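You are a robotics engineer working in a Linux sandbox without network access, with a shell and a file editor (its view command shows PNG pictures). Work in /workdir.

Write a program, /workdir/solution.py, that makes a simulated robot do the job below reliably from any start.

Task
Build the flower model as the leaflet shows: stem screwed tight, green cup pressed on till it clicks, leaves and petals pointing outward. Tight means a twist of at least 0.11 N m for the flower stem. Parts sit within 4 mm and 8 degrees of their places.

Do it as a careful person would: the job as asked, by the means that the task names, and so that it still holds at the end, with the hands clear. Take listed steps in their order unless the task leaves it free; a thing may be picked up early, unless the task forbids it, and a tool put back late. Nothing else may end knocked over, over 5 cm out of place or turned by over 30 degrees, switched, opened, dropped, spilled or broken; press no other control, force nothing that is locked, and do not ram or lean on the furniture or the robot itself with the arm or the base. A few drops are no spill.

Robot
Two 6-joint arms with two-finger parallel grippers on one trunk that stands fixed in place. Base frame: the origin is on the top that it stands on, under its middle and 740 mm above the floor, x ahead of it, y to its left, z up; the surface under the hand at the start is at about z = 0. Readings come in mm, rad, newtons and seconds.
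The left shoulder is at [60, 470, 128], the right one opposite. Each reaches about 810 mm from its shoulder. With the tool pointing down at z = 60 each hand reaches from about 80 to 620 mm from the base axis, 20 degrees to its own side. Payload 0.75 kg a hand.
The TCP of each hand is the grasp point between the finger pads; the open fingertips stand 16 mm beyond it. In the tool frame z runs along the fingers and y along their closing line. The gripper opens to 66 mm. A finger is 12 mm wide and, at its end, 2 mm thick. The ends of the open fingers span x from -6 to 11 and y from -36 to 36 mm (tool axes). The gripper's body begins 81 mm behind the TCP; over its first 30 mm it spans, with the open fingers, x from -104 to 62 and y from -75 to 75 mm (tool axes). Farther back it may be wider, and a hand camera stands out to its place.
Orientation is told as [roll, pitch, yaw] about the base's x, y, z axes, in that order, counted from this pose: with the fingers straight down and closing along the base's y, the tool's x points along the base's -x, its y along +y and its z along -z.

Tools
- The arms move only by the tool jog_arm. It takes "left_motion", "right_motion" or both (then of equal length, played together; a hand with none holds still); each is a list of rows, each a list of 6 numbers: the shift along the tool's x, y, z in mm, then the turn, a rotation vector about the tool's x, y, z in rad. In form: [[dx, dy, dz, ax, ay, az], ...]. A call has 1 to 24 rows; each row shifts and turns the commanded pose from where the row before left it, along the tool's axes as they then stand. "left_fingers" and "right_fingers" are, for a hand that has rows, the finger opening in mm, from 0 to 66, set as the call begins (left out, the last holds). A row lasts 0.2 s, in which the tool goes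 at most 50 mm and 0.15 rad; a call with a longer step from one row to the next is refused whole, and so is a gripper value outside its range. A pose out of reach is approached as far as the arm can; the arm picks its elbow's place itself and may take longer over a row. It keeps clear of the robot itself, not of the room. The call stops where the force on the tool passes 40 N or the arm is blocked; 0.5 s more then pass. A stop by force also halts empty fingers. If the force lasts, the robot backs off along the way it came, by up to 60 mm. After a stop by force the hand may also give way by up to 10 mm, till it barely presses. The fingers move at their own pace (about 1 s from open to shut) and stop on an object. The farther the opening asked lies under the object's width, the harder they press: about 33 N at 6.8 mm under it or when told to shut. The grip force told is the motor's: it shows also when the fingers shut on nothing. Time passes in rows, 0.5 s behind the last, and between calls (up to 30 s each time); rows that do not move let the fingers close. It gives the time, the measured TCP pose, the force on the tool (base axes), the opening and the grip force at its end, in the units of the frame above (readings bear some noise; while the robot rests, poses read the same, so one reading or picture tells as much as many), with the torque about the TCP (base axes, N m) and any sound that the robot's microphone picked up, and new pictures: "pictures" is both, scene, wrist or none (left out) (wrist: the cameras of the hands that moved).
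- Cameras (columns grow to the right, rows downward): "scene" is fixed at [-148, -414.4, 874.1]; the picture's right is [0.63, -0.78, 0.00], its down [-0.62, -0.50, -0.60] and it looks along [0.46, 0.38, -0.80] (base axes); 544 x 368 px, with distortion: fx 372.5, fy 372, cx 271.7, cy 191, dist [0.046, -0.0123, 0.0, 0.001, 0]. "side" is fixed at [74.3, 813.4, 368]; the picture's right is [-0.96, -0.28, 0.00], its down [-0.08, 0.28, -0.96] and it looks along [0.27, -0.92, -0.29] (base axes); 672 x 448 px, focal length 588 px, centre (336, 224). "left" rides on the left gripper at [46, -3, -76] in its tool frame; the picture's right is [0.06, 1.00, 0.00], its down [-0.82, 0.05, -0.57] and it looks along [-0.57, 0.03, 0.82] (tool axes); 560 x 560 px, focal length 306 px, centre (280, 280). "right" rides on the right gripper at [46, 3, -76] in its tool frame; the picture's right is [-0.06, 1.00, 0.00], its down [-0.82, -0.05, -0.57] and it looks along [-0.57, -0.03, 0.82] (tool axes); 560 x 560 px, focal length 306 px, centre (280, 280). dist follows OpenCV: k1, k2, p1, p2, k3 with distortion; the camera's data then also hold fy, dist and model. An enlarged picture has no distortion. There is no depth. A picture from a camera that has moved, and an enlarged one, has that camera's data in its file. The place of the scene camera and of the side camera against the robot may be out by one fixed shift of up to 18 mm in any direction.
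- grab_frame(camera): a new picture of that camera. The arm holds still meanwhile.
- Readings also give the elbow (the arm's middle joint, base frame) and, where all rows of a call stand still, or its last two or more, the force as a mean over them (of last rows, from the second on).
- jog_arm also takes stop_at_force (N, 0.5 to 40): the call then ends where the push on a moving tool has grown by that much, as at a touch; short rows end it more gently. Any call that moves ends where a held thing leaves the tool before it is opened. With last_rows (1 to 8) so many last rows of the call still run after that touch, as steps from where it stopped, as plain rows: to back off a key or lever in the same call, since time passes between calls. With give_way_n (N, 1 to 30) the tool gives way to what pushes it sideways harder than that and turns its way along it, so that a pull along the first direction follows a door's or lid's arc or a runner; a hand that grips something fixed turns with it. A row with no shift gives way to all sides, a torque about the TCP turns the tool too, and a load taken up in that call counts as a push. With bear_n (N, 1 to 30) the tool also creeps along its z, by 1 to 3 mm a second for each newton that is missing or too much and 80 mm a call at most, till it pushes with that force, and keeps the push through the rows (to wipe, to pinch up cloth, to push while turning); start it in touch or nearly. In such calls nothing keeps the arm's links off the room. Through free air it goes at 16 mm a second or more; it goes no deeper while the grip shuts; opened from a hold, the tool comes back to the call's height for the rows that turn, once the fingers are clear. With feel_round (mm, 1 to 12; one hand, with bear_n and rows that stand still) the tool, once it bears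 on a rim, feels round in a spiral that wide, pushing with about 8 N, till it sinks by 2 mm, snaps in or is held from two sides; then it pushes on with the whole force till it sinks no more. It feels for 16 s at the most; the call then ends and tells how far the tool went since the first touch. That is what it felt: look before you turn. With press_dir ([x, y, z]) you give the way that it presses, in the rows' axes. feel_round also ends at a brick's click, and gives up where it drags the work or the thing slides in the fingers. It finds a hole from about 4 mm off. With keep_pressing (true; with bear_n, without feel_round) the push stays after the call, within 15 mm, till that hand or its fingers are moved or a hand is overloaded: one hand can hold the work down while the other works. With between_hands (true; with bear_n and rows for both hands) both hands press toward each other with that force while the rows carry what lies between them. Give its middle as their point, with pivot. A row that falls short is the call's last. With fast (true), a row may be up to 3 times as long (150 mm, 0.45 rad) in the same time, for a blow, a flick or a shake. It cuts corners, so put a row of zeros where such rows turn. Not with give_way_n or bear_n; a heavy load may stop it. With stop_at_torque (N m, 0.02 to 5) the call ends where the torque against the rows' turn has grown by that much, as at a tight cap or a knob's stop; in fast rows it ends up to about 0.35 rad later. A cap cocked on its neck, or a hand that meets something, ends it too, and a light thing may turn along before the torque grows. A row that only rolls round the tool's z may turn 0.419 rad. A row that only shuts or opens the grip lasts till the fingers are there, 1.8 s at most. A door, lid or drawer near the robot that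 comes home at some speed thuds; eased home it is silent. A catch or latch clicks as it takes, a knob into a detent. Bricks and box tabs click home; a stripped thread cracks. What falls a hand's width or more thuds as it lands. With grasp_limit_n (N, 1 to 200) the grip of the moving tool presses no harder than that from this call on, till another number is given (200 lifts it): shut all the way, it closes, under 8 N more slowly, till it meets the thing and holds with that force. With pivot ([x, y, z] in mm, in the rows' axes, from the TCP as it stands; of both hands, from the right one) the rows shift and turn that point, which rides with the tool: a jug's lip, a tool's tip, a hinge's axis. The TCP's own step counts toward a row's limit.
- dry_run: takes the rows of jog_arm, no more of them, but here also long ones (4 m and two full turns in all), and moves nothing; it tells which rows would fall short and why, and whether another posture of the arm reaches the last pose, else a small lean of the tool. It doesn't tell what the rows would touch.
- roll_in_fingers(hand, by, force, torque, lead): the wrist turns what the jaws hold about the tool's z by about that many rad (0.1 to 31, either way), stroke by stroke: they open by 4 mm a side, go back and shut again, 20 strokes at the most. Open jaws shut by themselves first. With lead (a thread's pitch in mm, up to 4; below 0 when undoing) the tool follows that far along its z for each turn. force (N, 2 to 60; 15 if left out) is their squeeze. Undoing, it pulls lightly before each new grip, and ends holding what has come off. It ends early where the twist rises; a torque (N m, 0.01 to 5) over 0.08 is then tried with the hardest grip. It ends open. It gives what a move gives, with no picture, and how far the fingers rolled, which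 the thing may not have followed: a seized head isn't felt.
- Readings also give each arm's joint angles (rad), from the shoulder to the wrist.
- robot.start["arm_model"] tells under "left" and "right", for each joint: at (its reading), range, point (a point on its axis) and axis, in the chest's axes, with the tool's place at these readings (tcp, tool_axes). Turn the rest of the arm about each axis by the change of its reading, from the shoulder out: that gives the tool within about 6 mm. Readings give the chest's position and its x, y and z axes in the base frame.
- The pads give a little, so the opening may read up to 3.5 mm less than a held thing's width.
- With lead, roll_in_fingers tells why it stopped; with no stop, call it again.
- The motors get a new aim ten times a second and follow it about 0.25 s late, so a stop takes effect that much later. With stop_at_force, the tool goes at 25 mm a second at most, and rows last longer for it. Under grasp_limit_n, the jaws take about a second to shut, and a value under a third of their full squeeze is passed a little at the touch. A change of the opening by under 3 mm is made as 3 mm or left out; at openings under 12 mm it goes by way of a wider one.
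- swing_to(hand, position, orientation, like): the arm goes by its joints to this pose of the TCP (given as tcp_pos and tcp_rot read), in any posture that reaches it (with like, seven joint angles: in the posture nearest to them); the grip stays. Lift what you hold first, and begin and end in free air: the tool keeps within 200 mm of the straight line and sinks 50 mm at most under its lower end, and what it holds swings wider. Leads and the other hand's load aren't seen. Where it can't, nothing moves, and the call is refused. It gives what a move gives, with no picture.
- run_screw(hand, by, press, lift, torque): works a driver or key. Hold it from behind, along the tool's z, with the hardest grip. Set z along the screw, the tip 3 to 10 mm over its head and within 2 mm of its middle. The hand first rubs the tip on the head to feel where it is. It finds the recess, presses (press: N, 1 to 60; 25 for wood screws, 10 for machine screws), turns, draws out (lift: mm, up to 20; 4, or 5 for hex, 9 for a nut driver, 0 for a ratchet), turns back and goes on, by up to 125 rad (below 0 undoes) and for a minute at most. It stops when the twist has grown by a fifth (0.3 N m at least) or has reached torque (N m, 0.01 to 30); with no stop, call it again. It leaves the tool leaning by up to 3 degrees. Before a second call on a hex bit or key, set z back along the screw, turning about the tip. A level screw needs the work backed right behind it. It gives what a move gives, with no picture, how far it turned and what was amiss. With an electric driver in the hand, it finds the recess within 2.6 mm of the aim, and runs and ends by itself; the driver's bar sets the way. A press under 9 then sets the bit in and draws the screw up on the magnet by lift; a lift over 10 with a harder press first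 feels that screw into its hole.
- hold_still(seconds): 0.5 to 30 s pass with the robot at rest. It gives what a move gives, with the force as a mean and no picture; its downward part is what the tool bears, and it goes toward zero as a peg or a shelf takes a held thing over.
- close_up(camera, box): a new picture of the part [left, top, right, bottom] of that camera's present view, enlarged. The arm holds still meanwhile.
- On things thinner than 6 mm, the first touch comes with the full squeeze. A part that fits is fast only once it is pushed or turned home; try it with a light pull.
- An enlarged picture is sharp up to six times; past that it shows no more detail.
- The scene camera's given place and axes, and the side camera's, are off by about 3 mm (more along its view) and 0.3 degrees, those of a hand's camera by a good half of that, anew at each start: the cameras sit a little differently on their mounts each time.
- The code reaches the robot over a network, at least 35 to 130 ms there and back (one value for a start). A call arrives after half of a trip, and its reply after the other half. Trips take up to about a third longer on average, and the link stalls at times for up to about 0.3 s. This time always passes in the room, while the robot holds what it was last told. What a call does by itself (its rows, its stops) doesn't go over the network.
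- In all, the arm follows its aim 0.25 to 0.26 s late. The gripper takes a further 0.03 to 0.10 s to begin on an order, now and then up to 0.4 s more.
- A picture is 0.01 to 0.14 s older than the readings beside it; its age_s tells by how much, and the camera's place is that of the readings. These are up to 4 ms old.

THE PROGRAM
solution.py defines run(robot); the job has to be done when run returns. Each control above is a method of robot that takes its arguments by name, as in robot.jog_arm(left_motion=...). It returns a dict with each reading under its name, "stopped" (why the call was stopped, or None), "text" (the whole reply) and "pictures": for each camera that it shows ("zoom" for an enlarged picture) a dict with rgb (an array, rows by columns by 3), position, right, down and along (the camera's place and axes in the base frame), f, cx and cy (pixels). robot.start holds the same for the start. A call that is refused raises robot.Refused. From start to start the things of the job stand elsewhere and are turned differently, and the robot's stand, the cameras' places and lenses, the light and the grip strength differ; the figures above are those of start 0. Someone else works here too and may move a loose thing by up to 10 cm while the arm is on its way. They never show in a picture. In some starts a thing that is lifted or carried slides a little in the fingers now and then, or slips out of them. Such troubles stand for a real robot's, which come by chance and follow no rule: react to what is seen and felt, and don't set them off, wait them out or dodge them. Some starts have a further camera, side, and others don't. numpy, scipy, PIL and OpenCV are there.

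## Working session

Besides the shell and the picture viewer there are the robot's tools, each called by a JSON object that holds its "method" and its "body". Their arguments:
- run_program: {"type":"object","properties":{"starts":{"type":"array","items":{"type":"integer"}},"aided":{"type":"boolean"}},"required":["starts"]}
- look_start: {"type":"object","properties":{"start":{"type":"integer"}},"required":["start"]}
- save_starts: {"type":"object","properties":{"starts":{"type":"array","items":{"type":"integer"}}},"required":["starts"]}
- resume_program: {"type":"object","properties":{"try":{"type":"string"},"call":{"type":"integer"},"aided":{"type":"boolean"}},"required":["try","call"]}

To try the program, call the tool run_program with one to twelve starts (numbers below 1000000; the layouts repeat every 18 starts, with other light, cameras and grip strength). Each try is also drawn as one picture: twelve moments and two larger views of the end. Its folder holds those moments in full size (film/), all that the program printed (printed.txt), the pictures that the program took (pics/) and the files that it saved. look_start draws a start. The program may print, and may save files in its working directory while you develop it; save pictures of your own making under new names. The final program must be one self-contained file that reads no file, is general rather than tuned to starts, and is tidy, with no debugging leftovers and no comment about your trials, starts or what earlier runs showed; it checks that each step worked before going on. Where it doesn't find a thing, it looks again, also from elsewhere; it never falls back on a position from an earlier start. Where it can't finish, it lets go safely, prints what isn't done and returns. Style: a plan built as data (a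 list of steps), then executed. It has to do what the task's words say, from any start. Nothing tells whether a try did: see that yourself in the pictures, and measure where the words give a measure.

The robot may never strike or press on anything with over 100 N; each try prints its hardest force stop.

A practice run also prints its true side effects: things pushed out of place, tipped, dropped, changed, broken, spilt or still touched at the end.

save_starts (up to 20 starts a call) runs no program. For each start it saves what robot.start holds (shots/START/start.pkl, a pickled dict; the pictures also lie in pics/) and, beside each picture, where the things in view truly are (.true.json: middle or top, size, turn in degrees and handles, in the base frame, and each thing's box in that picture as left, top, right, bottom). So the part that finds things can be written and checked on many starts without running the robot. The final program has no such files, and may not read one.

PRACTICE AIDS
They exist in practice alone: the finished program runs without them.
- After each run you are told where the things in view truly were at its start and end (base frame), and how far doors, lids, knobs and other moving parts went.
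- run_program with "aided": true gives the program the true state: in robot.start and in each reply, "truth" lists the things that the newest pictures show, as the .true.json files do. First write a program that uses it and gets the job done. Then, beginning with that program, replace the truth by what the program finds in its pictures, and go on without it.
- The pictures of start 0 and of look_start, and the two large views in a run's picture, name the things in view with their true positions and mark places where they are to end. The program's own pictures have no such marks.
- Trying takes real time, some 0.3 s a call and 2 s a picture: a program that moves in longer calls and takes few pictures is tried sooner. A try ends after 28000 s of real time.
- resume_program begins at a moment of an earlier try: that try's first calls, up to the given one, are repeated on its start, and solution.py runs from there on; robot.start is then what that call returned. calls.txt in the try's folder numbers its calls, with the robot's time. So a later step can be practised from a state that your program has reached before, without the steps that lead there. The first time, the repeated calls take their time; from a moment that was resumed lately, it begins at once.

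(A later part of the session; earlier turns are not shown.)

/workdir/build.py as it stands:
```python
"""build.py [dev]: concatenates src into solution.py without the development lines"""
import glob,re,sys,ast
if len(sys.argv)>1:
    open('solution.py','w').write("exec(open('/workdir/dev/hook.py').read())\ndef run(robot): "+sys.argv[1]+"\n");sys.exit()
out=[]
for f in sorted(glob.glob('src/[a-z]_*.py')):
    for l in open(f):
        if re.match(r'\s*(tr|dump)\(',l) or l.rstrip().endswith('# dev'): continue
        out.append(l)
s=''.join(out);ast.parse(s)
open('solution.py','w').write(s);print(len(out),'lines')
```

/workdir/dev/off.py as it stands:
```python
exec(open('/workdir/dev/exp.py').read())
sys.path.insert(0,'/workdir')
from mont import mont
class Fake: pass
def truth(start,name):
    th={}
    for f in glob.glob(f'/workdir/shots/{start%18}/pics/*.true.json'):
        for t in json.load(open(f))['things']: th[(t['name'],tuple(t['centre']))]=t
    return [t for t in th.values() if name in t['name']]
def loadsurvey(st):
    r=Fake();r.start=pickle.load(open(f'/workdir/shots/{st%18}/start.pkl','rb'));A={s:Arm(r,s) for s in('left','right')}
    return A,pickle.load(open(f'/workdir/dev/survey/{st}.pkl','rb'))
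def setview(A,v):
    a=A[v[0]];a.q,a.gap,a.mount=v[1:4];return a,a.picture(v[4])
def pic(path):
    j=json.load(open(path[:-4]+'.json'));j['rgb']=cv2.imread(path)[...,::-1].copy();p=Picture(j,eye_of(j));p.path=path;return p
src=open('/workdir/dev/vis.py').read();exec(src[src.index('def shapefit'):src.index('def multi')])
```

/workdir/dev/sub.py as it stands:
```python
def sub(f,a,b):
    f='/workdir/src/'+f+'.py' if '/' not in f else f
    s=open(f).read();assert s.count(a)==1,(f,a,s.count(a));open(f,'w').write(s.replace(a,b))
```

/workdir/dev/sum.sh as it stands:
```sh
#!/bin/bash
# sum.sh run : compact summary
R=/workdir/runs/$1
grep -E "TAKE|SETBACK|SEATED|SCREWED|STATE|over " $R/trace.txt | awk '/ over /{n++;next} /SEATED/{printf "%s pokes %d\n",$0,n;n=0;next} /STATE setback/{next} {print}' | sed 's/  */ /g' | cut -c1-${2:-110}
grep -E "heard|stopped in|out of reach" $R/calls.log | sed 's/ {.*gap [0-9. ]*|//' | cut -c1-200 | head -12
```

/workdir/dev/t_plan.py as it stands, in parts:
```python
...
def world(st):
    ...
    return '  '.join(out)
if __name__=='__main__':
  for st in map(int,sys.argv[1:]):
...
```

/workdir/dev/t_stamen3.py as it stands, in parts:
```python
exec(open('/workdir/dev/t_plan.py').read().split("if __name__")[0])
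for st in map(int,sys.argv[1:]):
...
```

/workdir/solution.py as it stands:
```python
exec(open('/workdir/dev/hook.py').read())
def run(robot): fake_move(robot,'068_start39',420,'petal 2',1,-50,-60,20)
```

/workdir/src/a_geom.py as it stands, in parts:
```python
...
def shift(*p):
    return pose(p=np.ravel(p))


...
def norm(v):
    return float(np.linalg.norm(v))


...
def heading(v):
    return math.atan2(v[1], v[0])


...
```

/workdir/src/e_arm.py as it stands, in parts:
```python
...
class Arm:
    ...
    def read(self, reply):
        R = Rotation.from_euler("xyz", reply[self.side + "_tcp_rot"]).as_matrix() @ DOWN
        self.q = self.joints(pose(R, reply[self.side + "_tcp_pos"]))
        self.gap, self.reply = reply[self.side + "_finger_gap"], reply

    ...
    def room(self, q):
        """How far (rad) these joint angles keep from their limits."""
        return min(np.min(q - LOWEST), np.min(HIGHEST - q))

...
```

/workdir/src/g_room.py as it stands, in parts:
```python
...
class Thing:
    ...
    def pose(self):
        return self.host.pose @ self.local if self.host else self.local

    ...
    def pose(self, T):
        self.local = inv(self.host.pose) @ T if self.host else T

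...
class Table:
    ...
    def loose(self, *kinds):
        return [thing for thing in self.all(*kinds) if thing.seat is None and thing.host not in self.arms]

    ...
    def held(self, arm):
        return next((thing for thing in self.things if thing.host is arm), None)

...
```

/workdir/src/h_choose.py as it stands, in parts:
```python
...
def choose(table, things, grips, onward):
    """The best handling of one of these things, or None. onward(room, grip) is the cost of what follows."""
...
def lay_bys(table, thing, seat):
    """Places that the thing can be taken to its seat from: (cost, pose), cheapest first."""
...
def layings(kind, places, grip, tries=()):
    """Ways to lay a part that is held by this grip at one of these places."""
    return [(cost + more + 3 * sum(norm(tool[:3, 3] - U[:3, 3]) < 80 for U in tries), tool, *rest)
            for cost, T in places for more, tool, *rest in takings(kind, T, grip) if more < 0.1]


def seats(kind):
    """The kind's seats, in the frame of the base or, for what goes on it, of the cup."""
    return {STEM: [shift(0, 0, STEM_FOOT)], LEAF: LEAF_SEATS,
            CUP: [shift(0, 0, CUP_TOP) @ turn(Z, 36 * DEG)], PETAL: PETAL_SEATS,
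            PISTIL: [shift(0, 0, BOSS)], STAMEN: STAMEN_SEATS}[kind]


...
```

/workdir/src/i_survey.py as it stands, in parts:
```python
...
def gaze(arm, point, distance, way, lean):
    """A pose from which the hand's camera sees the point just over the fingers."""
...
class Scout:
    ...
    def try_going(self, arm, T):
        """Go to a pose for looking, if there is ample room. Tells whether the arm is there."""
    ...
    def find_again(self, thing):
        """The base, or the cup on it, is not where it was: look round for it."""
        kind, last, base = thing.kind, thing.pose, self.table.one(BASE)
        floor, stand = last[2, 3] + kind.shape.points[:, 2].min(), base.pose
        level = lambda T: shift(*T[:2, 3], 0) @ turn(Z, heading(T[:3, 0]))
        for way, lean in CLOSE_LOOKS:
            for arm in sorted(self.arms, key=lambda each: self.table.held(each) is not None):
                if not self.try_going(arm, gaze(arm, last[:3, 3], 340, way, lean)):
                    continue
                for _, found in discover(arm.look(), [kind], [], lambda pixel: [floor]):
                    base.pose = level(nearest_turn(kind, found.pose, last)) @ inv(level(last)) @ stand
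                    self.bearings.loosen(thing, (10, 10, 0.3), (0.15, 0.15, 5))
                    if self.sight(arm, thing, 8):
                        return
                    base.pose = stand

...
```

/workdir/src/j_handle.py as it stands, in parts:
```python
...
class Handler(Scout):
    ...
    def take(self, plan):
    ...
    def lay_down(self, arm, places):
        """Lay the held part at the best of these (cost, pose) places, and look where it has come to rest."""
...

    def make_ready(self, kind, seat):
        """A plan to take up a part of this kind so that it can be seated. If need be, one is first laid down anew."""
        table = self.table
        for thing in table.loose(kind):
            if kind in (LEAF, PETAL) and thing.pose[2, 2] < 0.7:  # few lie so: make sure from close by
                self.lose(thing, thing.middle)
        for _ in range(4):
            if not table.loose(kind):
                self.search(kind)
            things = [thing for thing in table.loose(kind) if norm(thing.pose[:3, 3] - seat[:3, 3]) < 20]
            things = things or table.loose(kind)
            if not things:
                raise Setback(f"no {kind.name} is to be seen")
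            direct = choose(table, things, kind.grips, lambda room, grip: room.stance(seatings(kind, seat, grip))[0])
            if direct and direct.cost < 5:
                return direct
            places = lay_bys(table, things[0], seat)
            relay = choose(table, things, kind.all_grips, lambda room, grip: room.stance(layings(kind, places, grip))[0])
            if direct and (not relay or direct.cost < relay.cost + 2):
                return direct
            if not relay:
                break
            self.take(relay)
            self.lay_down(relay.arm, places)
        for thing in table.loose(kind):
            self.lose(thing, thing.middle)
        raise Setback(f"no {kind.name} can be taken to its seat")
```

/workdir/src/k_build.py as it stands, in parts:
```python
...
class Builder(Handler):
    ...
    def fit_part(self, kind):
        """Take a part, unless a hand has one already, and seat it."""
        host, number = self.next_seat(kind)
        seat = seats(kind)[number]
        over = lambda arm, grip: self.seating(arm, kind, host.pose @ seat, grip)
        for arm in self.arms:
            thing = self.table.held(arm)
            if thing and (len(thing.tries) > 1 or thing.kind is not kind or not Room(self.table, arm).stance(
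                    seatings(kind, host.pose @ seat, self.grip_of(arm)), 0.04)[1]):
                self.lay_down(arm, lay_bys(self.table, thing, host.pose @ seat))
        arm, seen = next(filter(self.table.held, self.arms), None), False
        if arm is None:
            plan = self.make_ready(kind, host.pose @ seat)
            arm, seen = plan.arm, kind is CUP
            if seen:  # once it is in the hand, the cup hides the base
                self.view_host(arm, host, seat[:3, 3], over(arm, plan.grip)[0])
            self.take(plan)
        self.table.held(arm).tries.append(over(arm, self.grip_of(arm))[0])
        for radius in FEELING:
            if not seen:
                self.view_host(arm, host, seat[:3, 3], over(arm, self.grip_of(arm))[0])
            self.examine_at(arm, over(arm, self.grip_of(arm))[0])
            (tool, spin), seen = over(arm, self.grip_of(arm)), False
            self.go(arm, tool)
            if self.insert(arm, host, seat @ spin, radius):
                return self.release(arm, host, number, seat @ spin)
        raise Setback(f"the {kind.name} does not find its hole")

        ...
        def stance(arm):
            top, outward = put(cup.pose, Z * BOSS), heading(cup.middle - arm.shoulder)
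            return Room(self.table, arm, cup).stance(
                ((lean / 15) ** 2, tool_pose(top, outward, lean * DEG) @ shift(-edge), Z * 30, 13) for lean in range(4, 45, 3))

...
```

View /workdir/v/a.png

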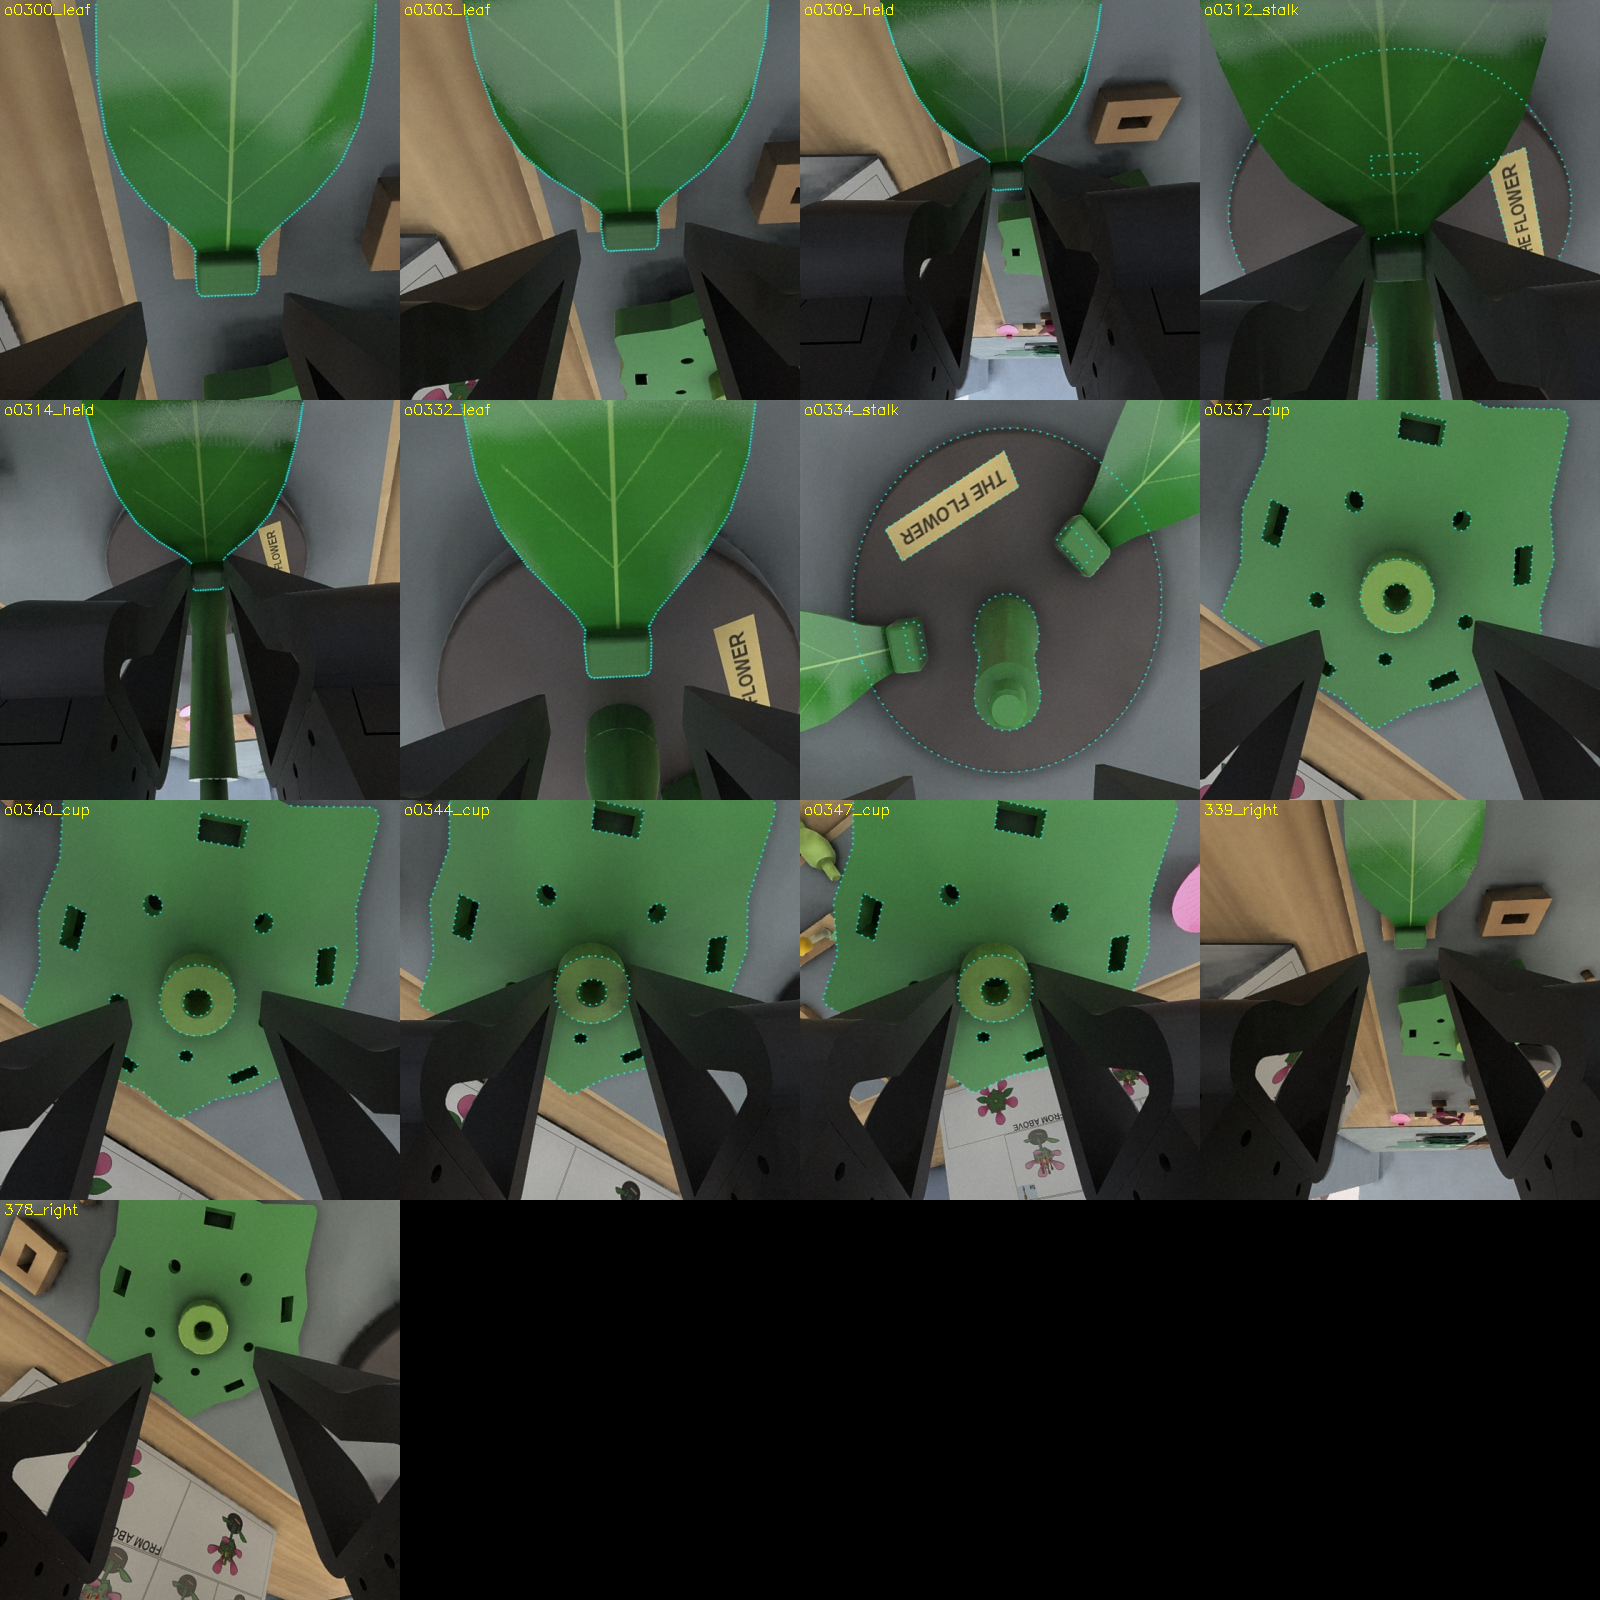

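```bash
mkdir -p /tmp/w && cd /tmp/w && sed -n 1,40p /workdir/dev/t_plan.py | cut -c1-200 && cat > /workdir/dev/t_leafclear.py <<'EOF'
exec(open('/workdir/dev/t_plan.py').read().split("if __name__")[0])
for st in range(18):
    tb=world(st);base=tb.one(BASE);s=''
    for seat in LEAF_SEATS:
        pts=put(base.pose@seat,LEAF.cloud);tree=cKDTree(pts)
        d=sorted((tree.query(put(t.pose,t.kind.cloud))[0].min(),t.kind.name,t.upright) for t in tb.loose(PISTIL,STAMEN,PETAL,LEAF,CUP))
        s+=' | '+', '.join('%s%s %.0f'%(n,'' if u else '(lying)',x) for x,n,u in d[:2] if x<30)
    print(st,base.pose[:2,3].round(),'%.0f'%(heading(base.pose[:3,0])/DEG),s)
EOF
python3 /workdir/dev/t_leafclear.py
```

```text
exec(open('/workdir/dev/off.py').read())
MID={'petal':[40,0,13],'leaf':[44,0,20.5],'stamen':[0,0,21],'pistil':[0,0,25],'stem':[0,0,58.5],'cup':[-7,0,-11],'base':[0,0,-6]}
def world(st):
    r=Fake();r.start=pickle.load(open(f'/workdir/shots/{st%18}/start.pkl','rb'));arms=[Arm(r,s) for s in('left','right')]
    for a,s in zip(arms,(1,-1)): a.q=a.solve(tool_pose([359,s*496,330],-s*85*DEG))
    tb=Table(arms)
    for k in(BASE,CUP,STEM,LEAF,PETAL,PISTIL,STAMEN):
        for t in truth(st,k.name):
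            T=shift(t['centre'])@turn(Z,(t['yaw']-90*(k is BASE)+90*(k is CUP))*DEG)@turn(Y,t['tilt']*DEG)@shift(-np.array(MID[k.name]))
            tb.things.append(Thing(k,T))
    s=tb.one(STEM).pose[:3,3];tb.things+=[Thing(TRAY,shift(s[0]+40,s[1]+200,8)),Thing(BOARD,shift(s[0]+225,0,0))]
    return tb
def build(tb,verbose=False):
    base=tb.one(BASE);out=[]
    for kind in(STEM,LEAF,CUP,PETAL,PISTIL,STAMEN):
        host=base if kind in(STEM,LEAF,CUP) else tb.one(CUP);s=kind.name+':'
        far=np.mean([t.middle for t in tb.loose(kind)],0);sh=min(tb.arms,key=lambda a:norm(a.shoulder-far)).shoulder
        for seat in sorted(seats(kind),key=lambda S:-norm((host.pose@S)[:3,3]-sh)):
            S=host.pose@seat;h=choose(tb,tb.loose(kind),kind.grips,lambda room,g:room.stance(seatings(kind,S,g))[0])
            if h is None:
                th=tb.loose(kind)[0];t0=time.time();pl=lay_bys(tb,th,S);t1=time.time()
                h=choose(tb,[th],kind.all_grips,lambda room,g:room.stance(layings(kind,pl,g))[0]) if pl else None
                s+=f' R[{len(pl)},{h and round(h.cost)},{t1-t0:.0f}+{time.time()-t1:.0f}s]'
            else: th=h.thing;s+=' %.0f'%h.cost
            th.local=seat;th.host=host;th.seat=seat
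        out.append(s)
    return '  '.join(out)
if __name__=='__main__':
  for st in map(int,sys.argv[1:]):
    tb=world(st);t0=time.time();p=tb.one(BASE).pose[:3,3]
    print(st,[round(norm((p-a.shoulder)[:2])) for a in tb.arms],build(tb),'%.0fs'%(time.time()-t0))
0 [338. -11.] -3  | petal 27 | 
1 [332. 121.] 95  |  | 
2 [289. 104.] -178  | pistil 15 | petal 28
3 [306. -46.] -180  | pistil 2 | 
4 [323.  -3.] -109  |  | 
5 [311.  26.] -81  |  | 
6 [224.  14.] -3  | petal 25 | 
7 [271. -22.] -109  |  | 
8 [338.  14.] 91  |  | 
9 [290. 113.] 179  |  | petal 20
10 [363.  15.] -109  |  | 
11 [258.   7.] 52  |  | 
12 [205.  15.] -177  |  | 
13 [269.  67.] -147  |  | 
14 [354.   7.] -180  |  | petal 20
15 [350. -17.] -102  |  | 
16 [256.  46.] -3  | petal 25 | 
17 [263.  36.] 99  |  | 
```

```bash
cd /workdir && for r in runs/*_start3 runs/*_start21; do echo "== $r"; cat $r/printed.txt | tail -4; grep -E "TAKE pistil|fit spot pistil" $r/trace.txt | cut -c1-110 | head -5; done 2>/dev/null; sed -n '/^def outline/,/^def /p' src/d_vision.py | head -5
```

```text
== runs/020_start3
== runs/021_start3
 base(1,2,-0) cup(10,4,-0) peta(-4,3,-0 t-1 y1) peta(-6,3,0 t-0 y2) pist(1,3,-1) leaf(19,-0,-20 t7 y7) leaf(9,5,-4 t1 y1) stem(3,3,0) peta(-5,5,0 t0 y1) stam(5,0,-11) stam(4,3,-17) stam(16,-5,-19) stam(0,12,-19) stam(14,-2,-16) peta(-8,4,-1 t-1 y1) peta(-10,-0,3 t0 y1) tray[342. -45.]/1.2 leaflet[561. -66.]/-2.3 missing [] 81 3 11
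50  fit spot pistil 1.00 115 [ 252.5 -154.8   21. ] tilt 0.1 d [ 0.4 -0.1  2.7] [ 0.2 -0.1 -0.3]
== runs/047_start3
take the hands clear: there is no clear way for the arm
take the hands clear: there is no clear way for the arm
take the hands clear: there is no clear way for the arm
Not done: put in petal 2; put in petal 3; put in petal 4; put in petal 5; put in the pistil; put in stamen 1; put in stamen 2; put in stamen 3; put in stamen 4; put in stamen 5; check the flower; take the hands clear
42  fit spot pistil 1.00 109 [ 254.2 -153.    21.5] tilt 0.4 d [ 0.5 -0.1  2.3] [ 0.1 -0.2  0.8]
== runs/049_start3
put in stamen 5: the stamen is not in its seat
put in stamen 5: no stamen is to be seen
put in stamen 5: no stamen is to be seen
Not done: put in stamen 5; check the flower
42  fit spot pistil 1.00 113 [ 255.  -152.7   21.8] tilt 0.3 d [0.5 0.1 3.2] [ 0.4 -0.1 -0.4]
603  fit spot pistil 0.98 91 [ 254.8 -156.6   21.9] tilt 0.5 d [-0.2 -4.   0.1] [-0.  -0.3 -0.8]
606  fit spot pistil 0.92 85 [ 255.1 -156.9   21.2] tilt 0.7 d [ 0.3 -0.2 -0.7] [ 0.1 -0.2  0.2]
610 TAKE pistil right cost 1.6 lean 15 off [ 2.2  0.  22.3] gap 24.1
630  fit spot pistil 0.95 166 [304.8 -36.5 187.9] tilt 1.0 d [ 1.   1.5 -0.1] [ 1.2 -0.8 -0.5]
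== runs/050_start3
down place [ 2.3   1.24 18.02] hole [ 0.39  0.25 -0.48] rot [0.09 0.03 0.01] sc 0.70 lag [-0.1  -2.02  0.18  0.26 -0.29  0.2 ]
up place [-1.54 -1.99 30.64] hole [-0.07  0.1  -0.12] rot [0.04 0.24 0.05] sc 0.72 lag [ 0.21 -1.5  -0.77  0.11  0.03 -0.1 ]
down place [ 0.49  0.73 20.56] hole [ 0.21 -0.02 -0.26] rot [ 0.05  0.15 -0.02] sc 0.68 lag [ 0.15 -1.99  0.28 -0.01 -0.43  0.22]
up place [ 1.93  0.65 25.99] hole [ 0.21  0.02 -0.27] rot [0.09 0.1  0.02] sc 0.70 lag [-0.16 -0.41 -0.72  0.28  0.18 -0.2 ]
== runs/051_start3
[-0.3 -0.   6.5] e[0.1 0.9] e[-0.7 -3.3] e[-0.4 -0.4] e[1.5 2. ]  LAND [ 2.1  1.4 -0.9] [ 0.01  0.6   0.01 -0.18  0.1   0.11]
[-0.8  0.6  2.5] e[-0.6  0.9] e[ 0.5 -1.8] e[0.8 1. ] e[-2.  -2.2]  LAND [-1.3 -1.8  0.5] [-0.04  0.33 -0.06 -0.04 -0.11  0.01]
[-0.3  0.3  4.5] e[-0.1  0.9] e[-0.1 -2.1] e[0.2 1.6] e[ 1.  -1.2]  LAND [ 0.9 -2.4 -3.1] [-0.04  0.99 -0.24 -0.02  0.53 -0.02]
[ 1.3 -0.4  4.6] e[1.6 0.2] e[-1.  -1.4] e[ 0.5 -0.9] e[ 0.5 -0.8]  LAND [ 0.3  1.4 -0.3] [ 0.01  0.25  0.57  0.23 -0.89  0.07]
== runs/052_start3
   [ 0.05  0.14  2.49 -0.02 -2.14 -0.12] [  1.1   2.5 -13.6] 1061.4 
   [ 0.05  0.14  2.49 -0.02 -2.14 -0.12] [  1.1   2.5 -13.6] 1062.2 
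   [ 0.05  0.14  2.49 -0.02 -2.14 -0.12] [  1.1   2.5 -13.6] 1063.0 
   [ 0.06  0.27  2.83  0.01 -2.37 -0.2 ] [  1.    2.7 -16.5] 1063.8 
== runs/053_start3
   [ 0.06  2.84  1.43 -0.02 -0.06 -0.37] [ 0.    2.75  1.49  0.   -0.11 -0.29] [  0.    0.3 -31. ] [275.0, -38.8, 248.4] [-0.024, -0.007, 0.588]
   [ 0.05  2.82  1.96 -0.03 -0.37 -0.38] [ 0.    2.75  2.12  0.   -0.4  -0.17] [  0.1   0.  -33.5] [275.1, -38.9, 245.9] [-0.026, -0.004, 0.588]
   [ 0.05  2.78  2.04 -0.03 -0.41 -0.38] [ 0.    2.75  2.12  0.   -0.4  -0.17] [  0.2  -0.1 -33.6] [275.1, -39.0, 245.8] [-0.026, -0.004, 0.588]
   [ 0.01  2.84  2.3   0.04 -0.37 -0.4 ] [ 0.    2.75  2.41  0.   -0.4  -0.17] [ -0.2  -0.9 -35.4] [274.9, -39.5, 244.0] [-0.028, 0.002, 0.588]
== runs/054_start3
== runs/055_start3
== runs/056_start3
== runs/*_start21
def outline(picture, shape, T, screen, count):
    """About count points on the shape's visible outline, with the paints on both sides."""
    local = inv(picture.eye) @ T
    points = put(local, shape.points)
    edges = shape.outline_edges(local)
```

```bash
cd /workdir && cat > /tmp/e.py <<'EOF'
exec(open('dev/sub.py').read())
sub('j_handle','''            relay = choose(table, things, kind.all_grips, lambda room, grip: room.stance(layings(kind, places, grip))[0])
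''','''            relay = choose_relay(table, things, places)
''')
sub('j_handle','''    def make_ready(self, kind, seat):''','''    def clear_seat(self, kind, seat):
        """Lay aside, well away from the flower, the other parts that one of this kind would touch in its seat."""
        table, top = self.table, self.table.one(BASE).pose @ shift(0, 0, CUP_TOP)
        tree = cKDTree(np.vstack([put(shift(0, 0, z) @ seat, kind.cloud) for z in (0, 10, 20)]))
        for thing in table.loose(*PARTS):
            if thing.kind is not kind and tree.query(put(thing.pose, thing.kind.cloud))[0].min() < 8:
                places = [(cost, T) for cost, T in lay_bys(table, thing, top) if norm(T[:2, 3] - top[:2, 3]) > 220]
                relay = choose_relay(table, [thing], places)
                if relay:
                    self.take(relay)
                    self.lay_down(relay.arm, places)

    def make_ready(self, kind, seat):''')
sub('h_choose','''def seats(kind):''','''def choose_relay(table, things, places):
    """The best handling by which one of these things gets to one of these places, or None."""
    kind = things[0].kind
    return choose(table, things, kind.all_grips, lambda room, grip: room.stance(layings(kind, places, grip))[0])


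def seats(kind):''')
sub('k_build','''            plan = self.make_ready(kind, host.pose @ seat)
''','''            self.clear_seat(kind, host.pose @ seat)
            plan = self.make_ready(kind, host.pose @ seat)
''')
sub('i_survey','''        for way, lean in CLOSE_LOOKS:
            for arm in sorted(self.arms, key=lambda each: self.table.held(each) is not None):
                if not self.try_going(arm, gaze(arm, last[:3, 3], 340, way, lean)):
                    continue
''','''        for arm in sorted(self.arms, key=lambda each: self.table.held(each) is not None):
            looks = [(0 * X, 300, 0, 45), *((0 * X, 340, *look) for look in CLOSE_LOOKS[:3]),
                     *((aside * 150, 300, 0, 15) for aside in (X, Y, -X, -Y))]
            for aside, *look in looks:
                if not self.try_going(arm, gaze(arm, last[:3, 3] + aside, *look)):
                    continue
''')
EOF
python3 /tmp/e.py; python3 build.py "go_on(robot,'068_start39',296,'leaf 2',1,4)"
```

```text
(no output)
```

{"method": "resume_program", "body": {"try": "068_start39", "call": 296}}

```text
start 39: the program ran to its end; ended at 505 s after 58 calls; force stops 0; side effects: none; picture: runs/072_start39/film.png
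truly, at the start (base frame, mm): flower model base middle [306.0, -46.0, 26.0], turned -90.0 degrees; model petal middle [194.0, 283.0, 8.0], turned -30.0 degrees; model petal middle [339.0, 347.0, 11.0], turned -37.0 degrees; model petal middle [485.0, 361.0, 8.0], turned -89.0 degrees; model petal middle [189.0, 155.0, 8.0], turned 30.0 degrees; model petal middle [386.0, 148.0, 35.0], turned -90.0 degrees; model leaf middle [457.0, -356.0, 41.0], turned -90.0 degrees; model leaf middle [392.0, -357.0, 41.0], turned -90.0 degrees; model stamen middle [250.0, -211.0, 44.0], turned -90.0 degrees; model stamen middle [250.0, -253.0, 44.0], turned -90.0 degrees; model stamen middle [250.0, -295.0, 44.0], turned -90.0 degrees; model stamen middle [250.0, -337.0, 44.0], turned -90.0 degrees; model stamen middle [250.0, -379.0, 44.0], turned -90.0 degrees; model pistil middle [251.0, -158.0, 47.0], turned 36.0 degrees; flower stem middle [302.0, -246.0, 67.0], turned -90.0 degrees; sepal cup middle [396.0, -211.0, 34.0], turned -90.0 degrees
truly, at the end (base frame, mm): flower model base middle [307.0, -45.0, 26.0], turned -91.0 degrees; model petal middle [194.0, 283.0, 8.0], turned -29.0 degrees; model petal middle [339.0, 348.0, 10.0], turned -34.0 degrees; model petal middle [485.0, 362.0, 8.0], turned -89.0 degrees; model petal middle [189.0, 156.0, 8.0], turned 30.0 degrees; model petal middle [386.0, 148.0, 35.0], turned -90.0 degrees; model leaf middle [277.0, -126.0, 50.0], turned -111.0 degrees; model leaf middle [279.0, 36.0, 50.0], turned 109.0 degrees; model stamen middle [250.0, -211.0, 44.0], turned -90.0 degrees; model stamen middle [250.0, -253.0, 44.0], turned -90.0 degrees; model stamen middle [250.0, -295.0, 44.0], turned -90.0 degrees; model stamen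 middle [250.0, -337.0, 44.0], turned -90.0 degrees; model stamen middle [250.0, -379.0, 44.0], turned -90.0 degrees; model pistil middle [123.0, -225.0, 11.0], turned -109.0 degrees; flower stem middle [307.0, -45.0, 91.0], turned -112.0 degrees; sepal cup middle [396.0, -211.0, 34.0], turned -90.0 degrees
```

```bash
cd /workdir && python3 build.py "fake_move(robot,'068_start39',420,'petal 2',1,-50,-60,20)"
```

```text
(no output)
```

{"method": "resume_program", "body": {"try": "068_start39", "call": 420}}

```text
start 39: the program ran to its end; ended at 702 s after 90 calls; force stops 0; side effects: none; picture: runs/073_start39/film.png
truly, at the start (base frame, mm): flower model base middle [306.0, -46.0, 26.0], turned -90.0 degrees; model petal middle [194.0, 283.0, 8.0], turned -30.0 degrees; model petal middle [339.0, 347.0, 11.0], turned -37.0 degrees; model petal middle [485.0, 361.0, 8.0], turned -89.0 degrees; model petal middle [189.0, 155.0, 8.0], turned 30.0 degrees; model petal middle [386.0, 148.0, 35.0], turned -90.0 degrees; model leaf middle [457.0, -356.0, 41.0], turned -90.0 degrees; model leaf middle [392.0, -357.0, 41.0], turned -90.0 degrees; model stamen middle [250.0, -211.0, 44.0], turned -90.0 degrees; model stamen middle [250.0, -253.0, 44.0], turned -90.0 degrees; model stamen middle [250.0, -295.0, 44.0], turned -90.0 degrees; model stamen middle [250.0, -337.0, 44.0], turned -90.0 degrees; model stamen middle [250.0, -379.0, 44.0], turned -90.0 degrees; model pistil middle [251.0, -158.0, 47.0], turned 36.0 degrees; flower stem middle [302.0, -246.0, 67.0], turned -90.0 degrees; sepal cup middle [396.0, -211.0, 34.0], turned -90.0 degrees
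truly, at the end (base frame, mm): flower model base middle [307.0, -45.0, 26.0], turned -91.0 degrees; model petal middle [334.0, -134.0, 183.0], turned -73.0 degrees; model petal middle [339.0, 348.0, 10.0], turned -34.0 degrees; model petal middle [399.0, -47.0, 183.0], turned -1.0 degrees; model petal middle [189.0, 156.0, 8.0], turned 30.0 degrees; model petal middle [386.0, 148.0, 35.0], turned -90.0 degrees; model leaf middle [276.0, -125.0, 50.0], turned -111.0 degrees; model leaf middle [279.0, 36.0, 50.0], turned 109.0 degrees; model stamen middle [250.0, -211.0, 44.0], turned -90.0 degrees; model stamen middle [250.0, -253.0, 44.0], turned -90.0 degrees; model stamen middle [250.0, -295.0, 44.0], turned -90.0 degrees; model stamen middle [250.0, -337.0, 44.0], turned -90.0 degrees; model stamen middle [250.0, -379.0, 44.0], turned -90.0 degrees; model pistil middle [182.0, -163.0, 18.0], turned 118.0 degrees; flower stem middle [307.0, -45.0, 91.0], turned -112.0 degrees; sepal cup middle [305.0, -38.0, 163.0], turned -163.0 degrees
put in petal 2: the cup is not where it was
```

```bash
cd /workdir && bash dev/sum.sh 072_start39; bash dev/sum.sh 073_start39
```

```text
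308 TAKE pistil right cost 3.8 lean 40 off [-1.5 0.7 21.3] gap 24.3
332 TAKE leaf right cost 2.1 lean 17 off [-1.1 0.1 0.1 0.2 -0.2 -0.3] gap 12.3
354 SEATED leaf [-0.5 0.5 -0.2 0.6 4.4 0.1] pokes 1
354 STATE put in leaf 2
433 TAKE petal left cost 1.0 lean 25 off [-0.2 0.2 0.4 0.1 0.1 0.4] gap 12.6
457 TAKE petal right cost 0.9 lean 31 off [ 1.3 0. 0.7 -0.1 0.2 0.2] gap 12.6
469 SETBACK the cup is not where it was
490 TAKE petal right cost 1.0 lean 20 off [ 0.5 -0.2 -0.1 0.1 -0.2 -0.2] gap 12.3
510 SEATED petal [ 1. -0.1 -0.7 -0.3 3.4 -0.1] pokes 1
510 STATE put in petal 2
```

```bash
cd /workdir && python3 build.py "whole(robot,8)"; df -h /workdir | tail -1
```

```text
/dev/vda        252G  5.7G   76G   7% /
```

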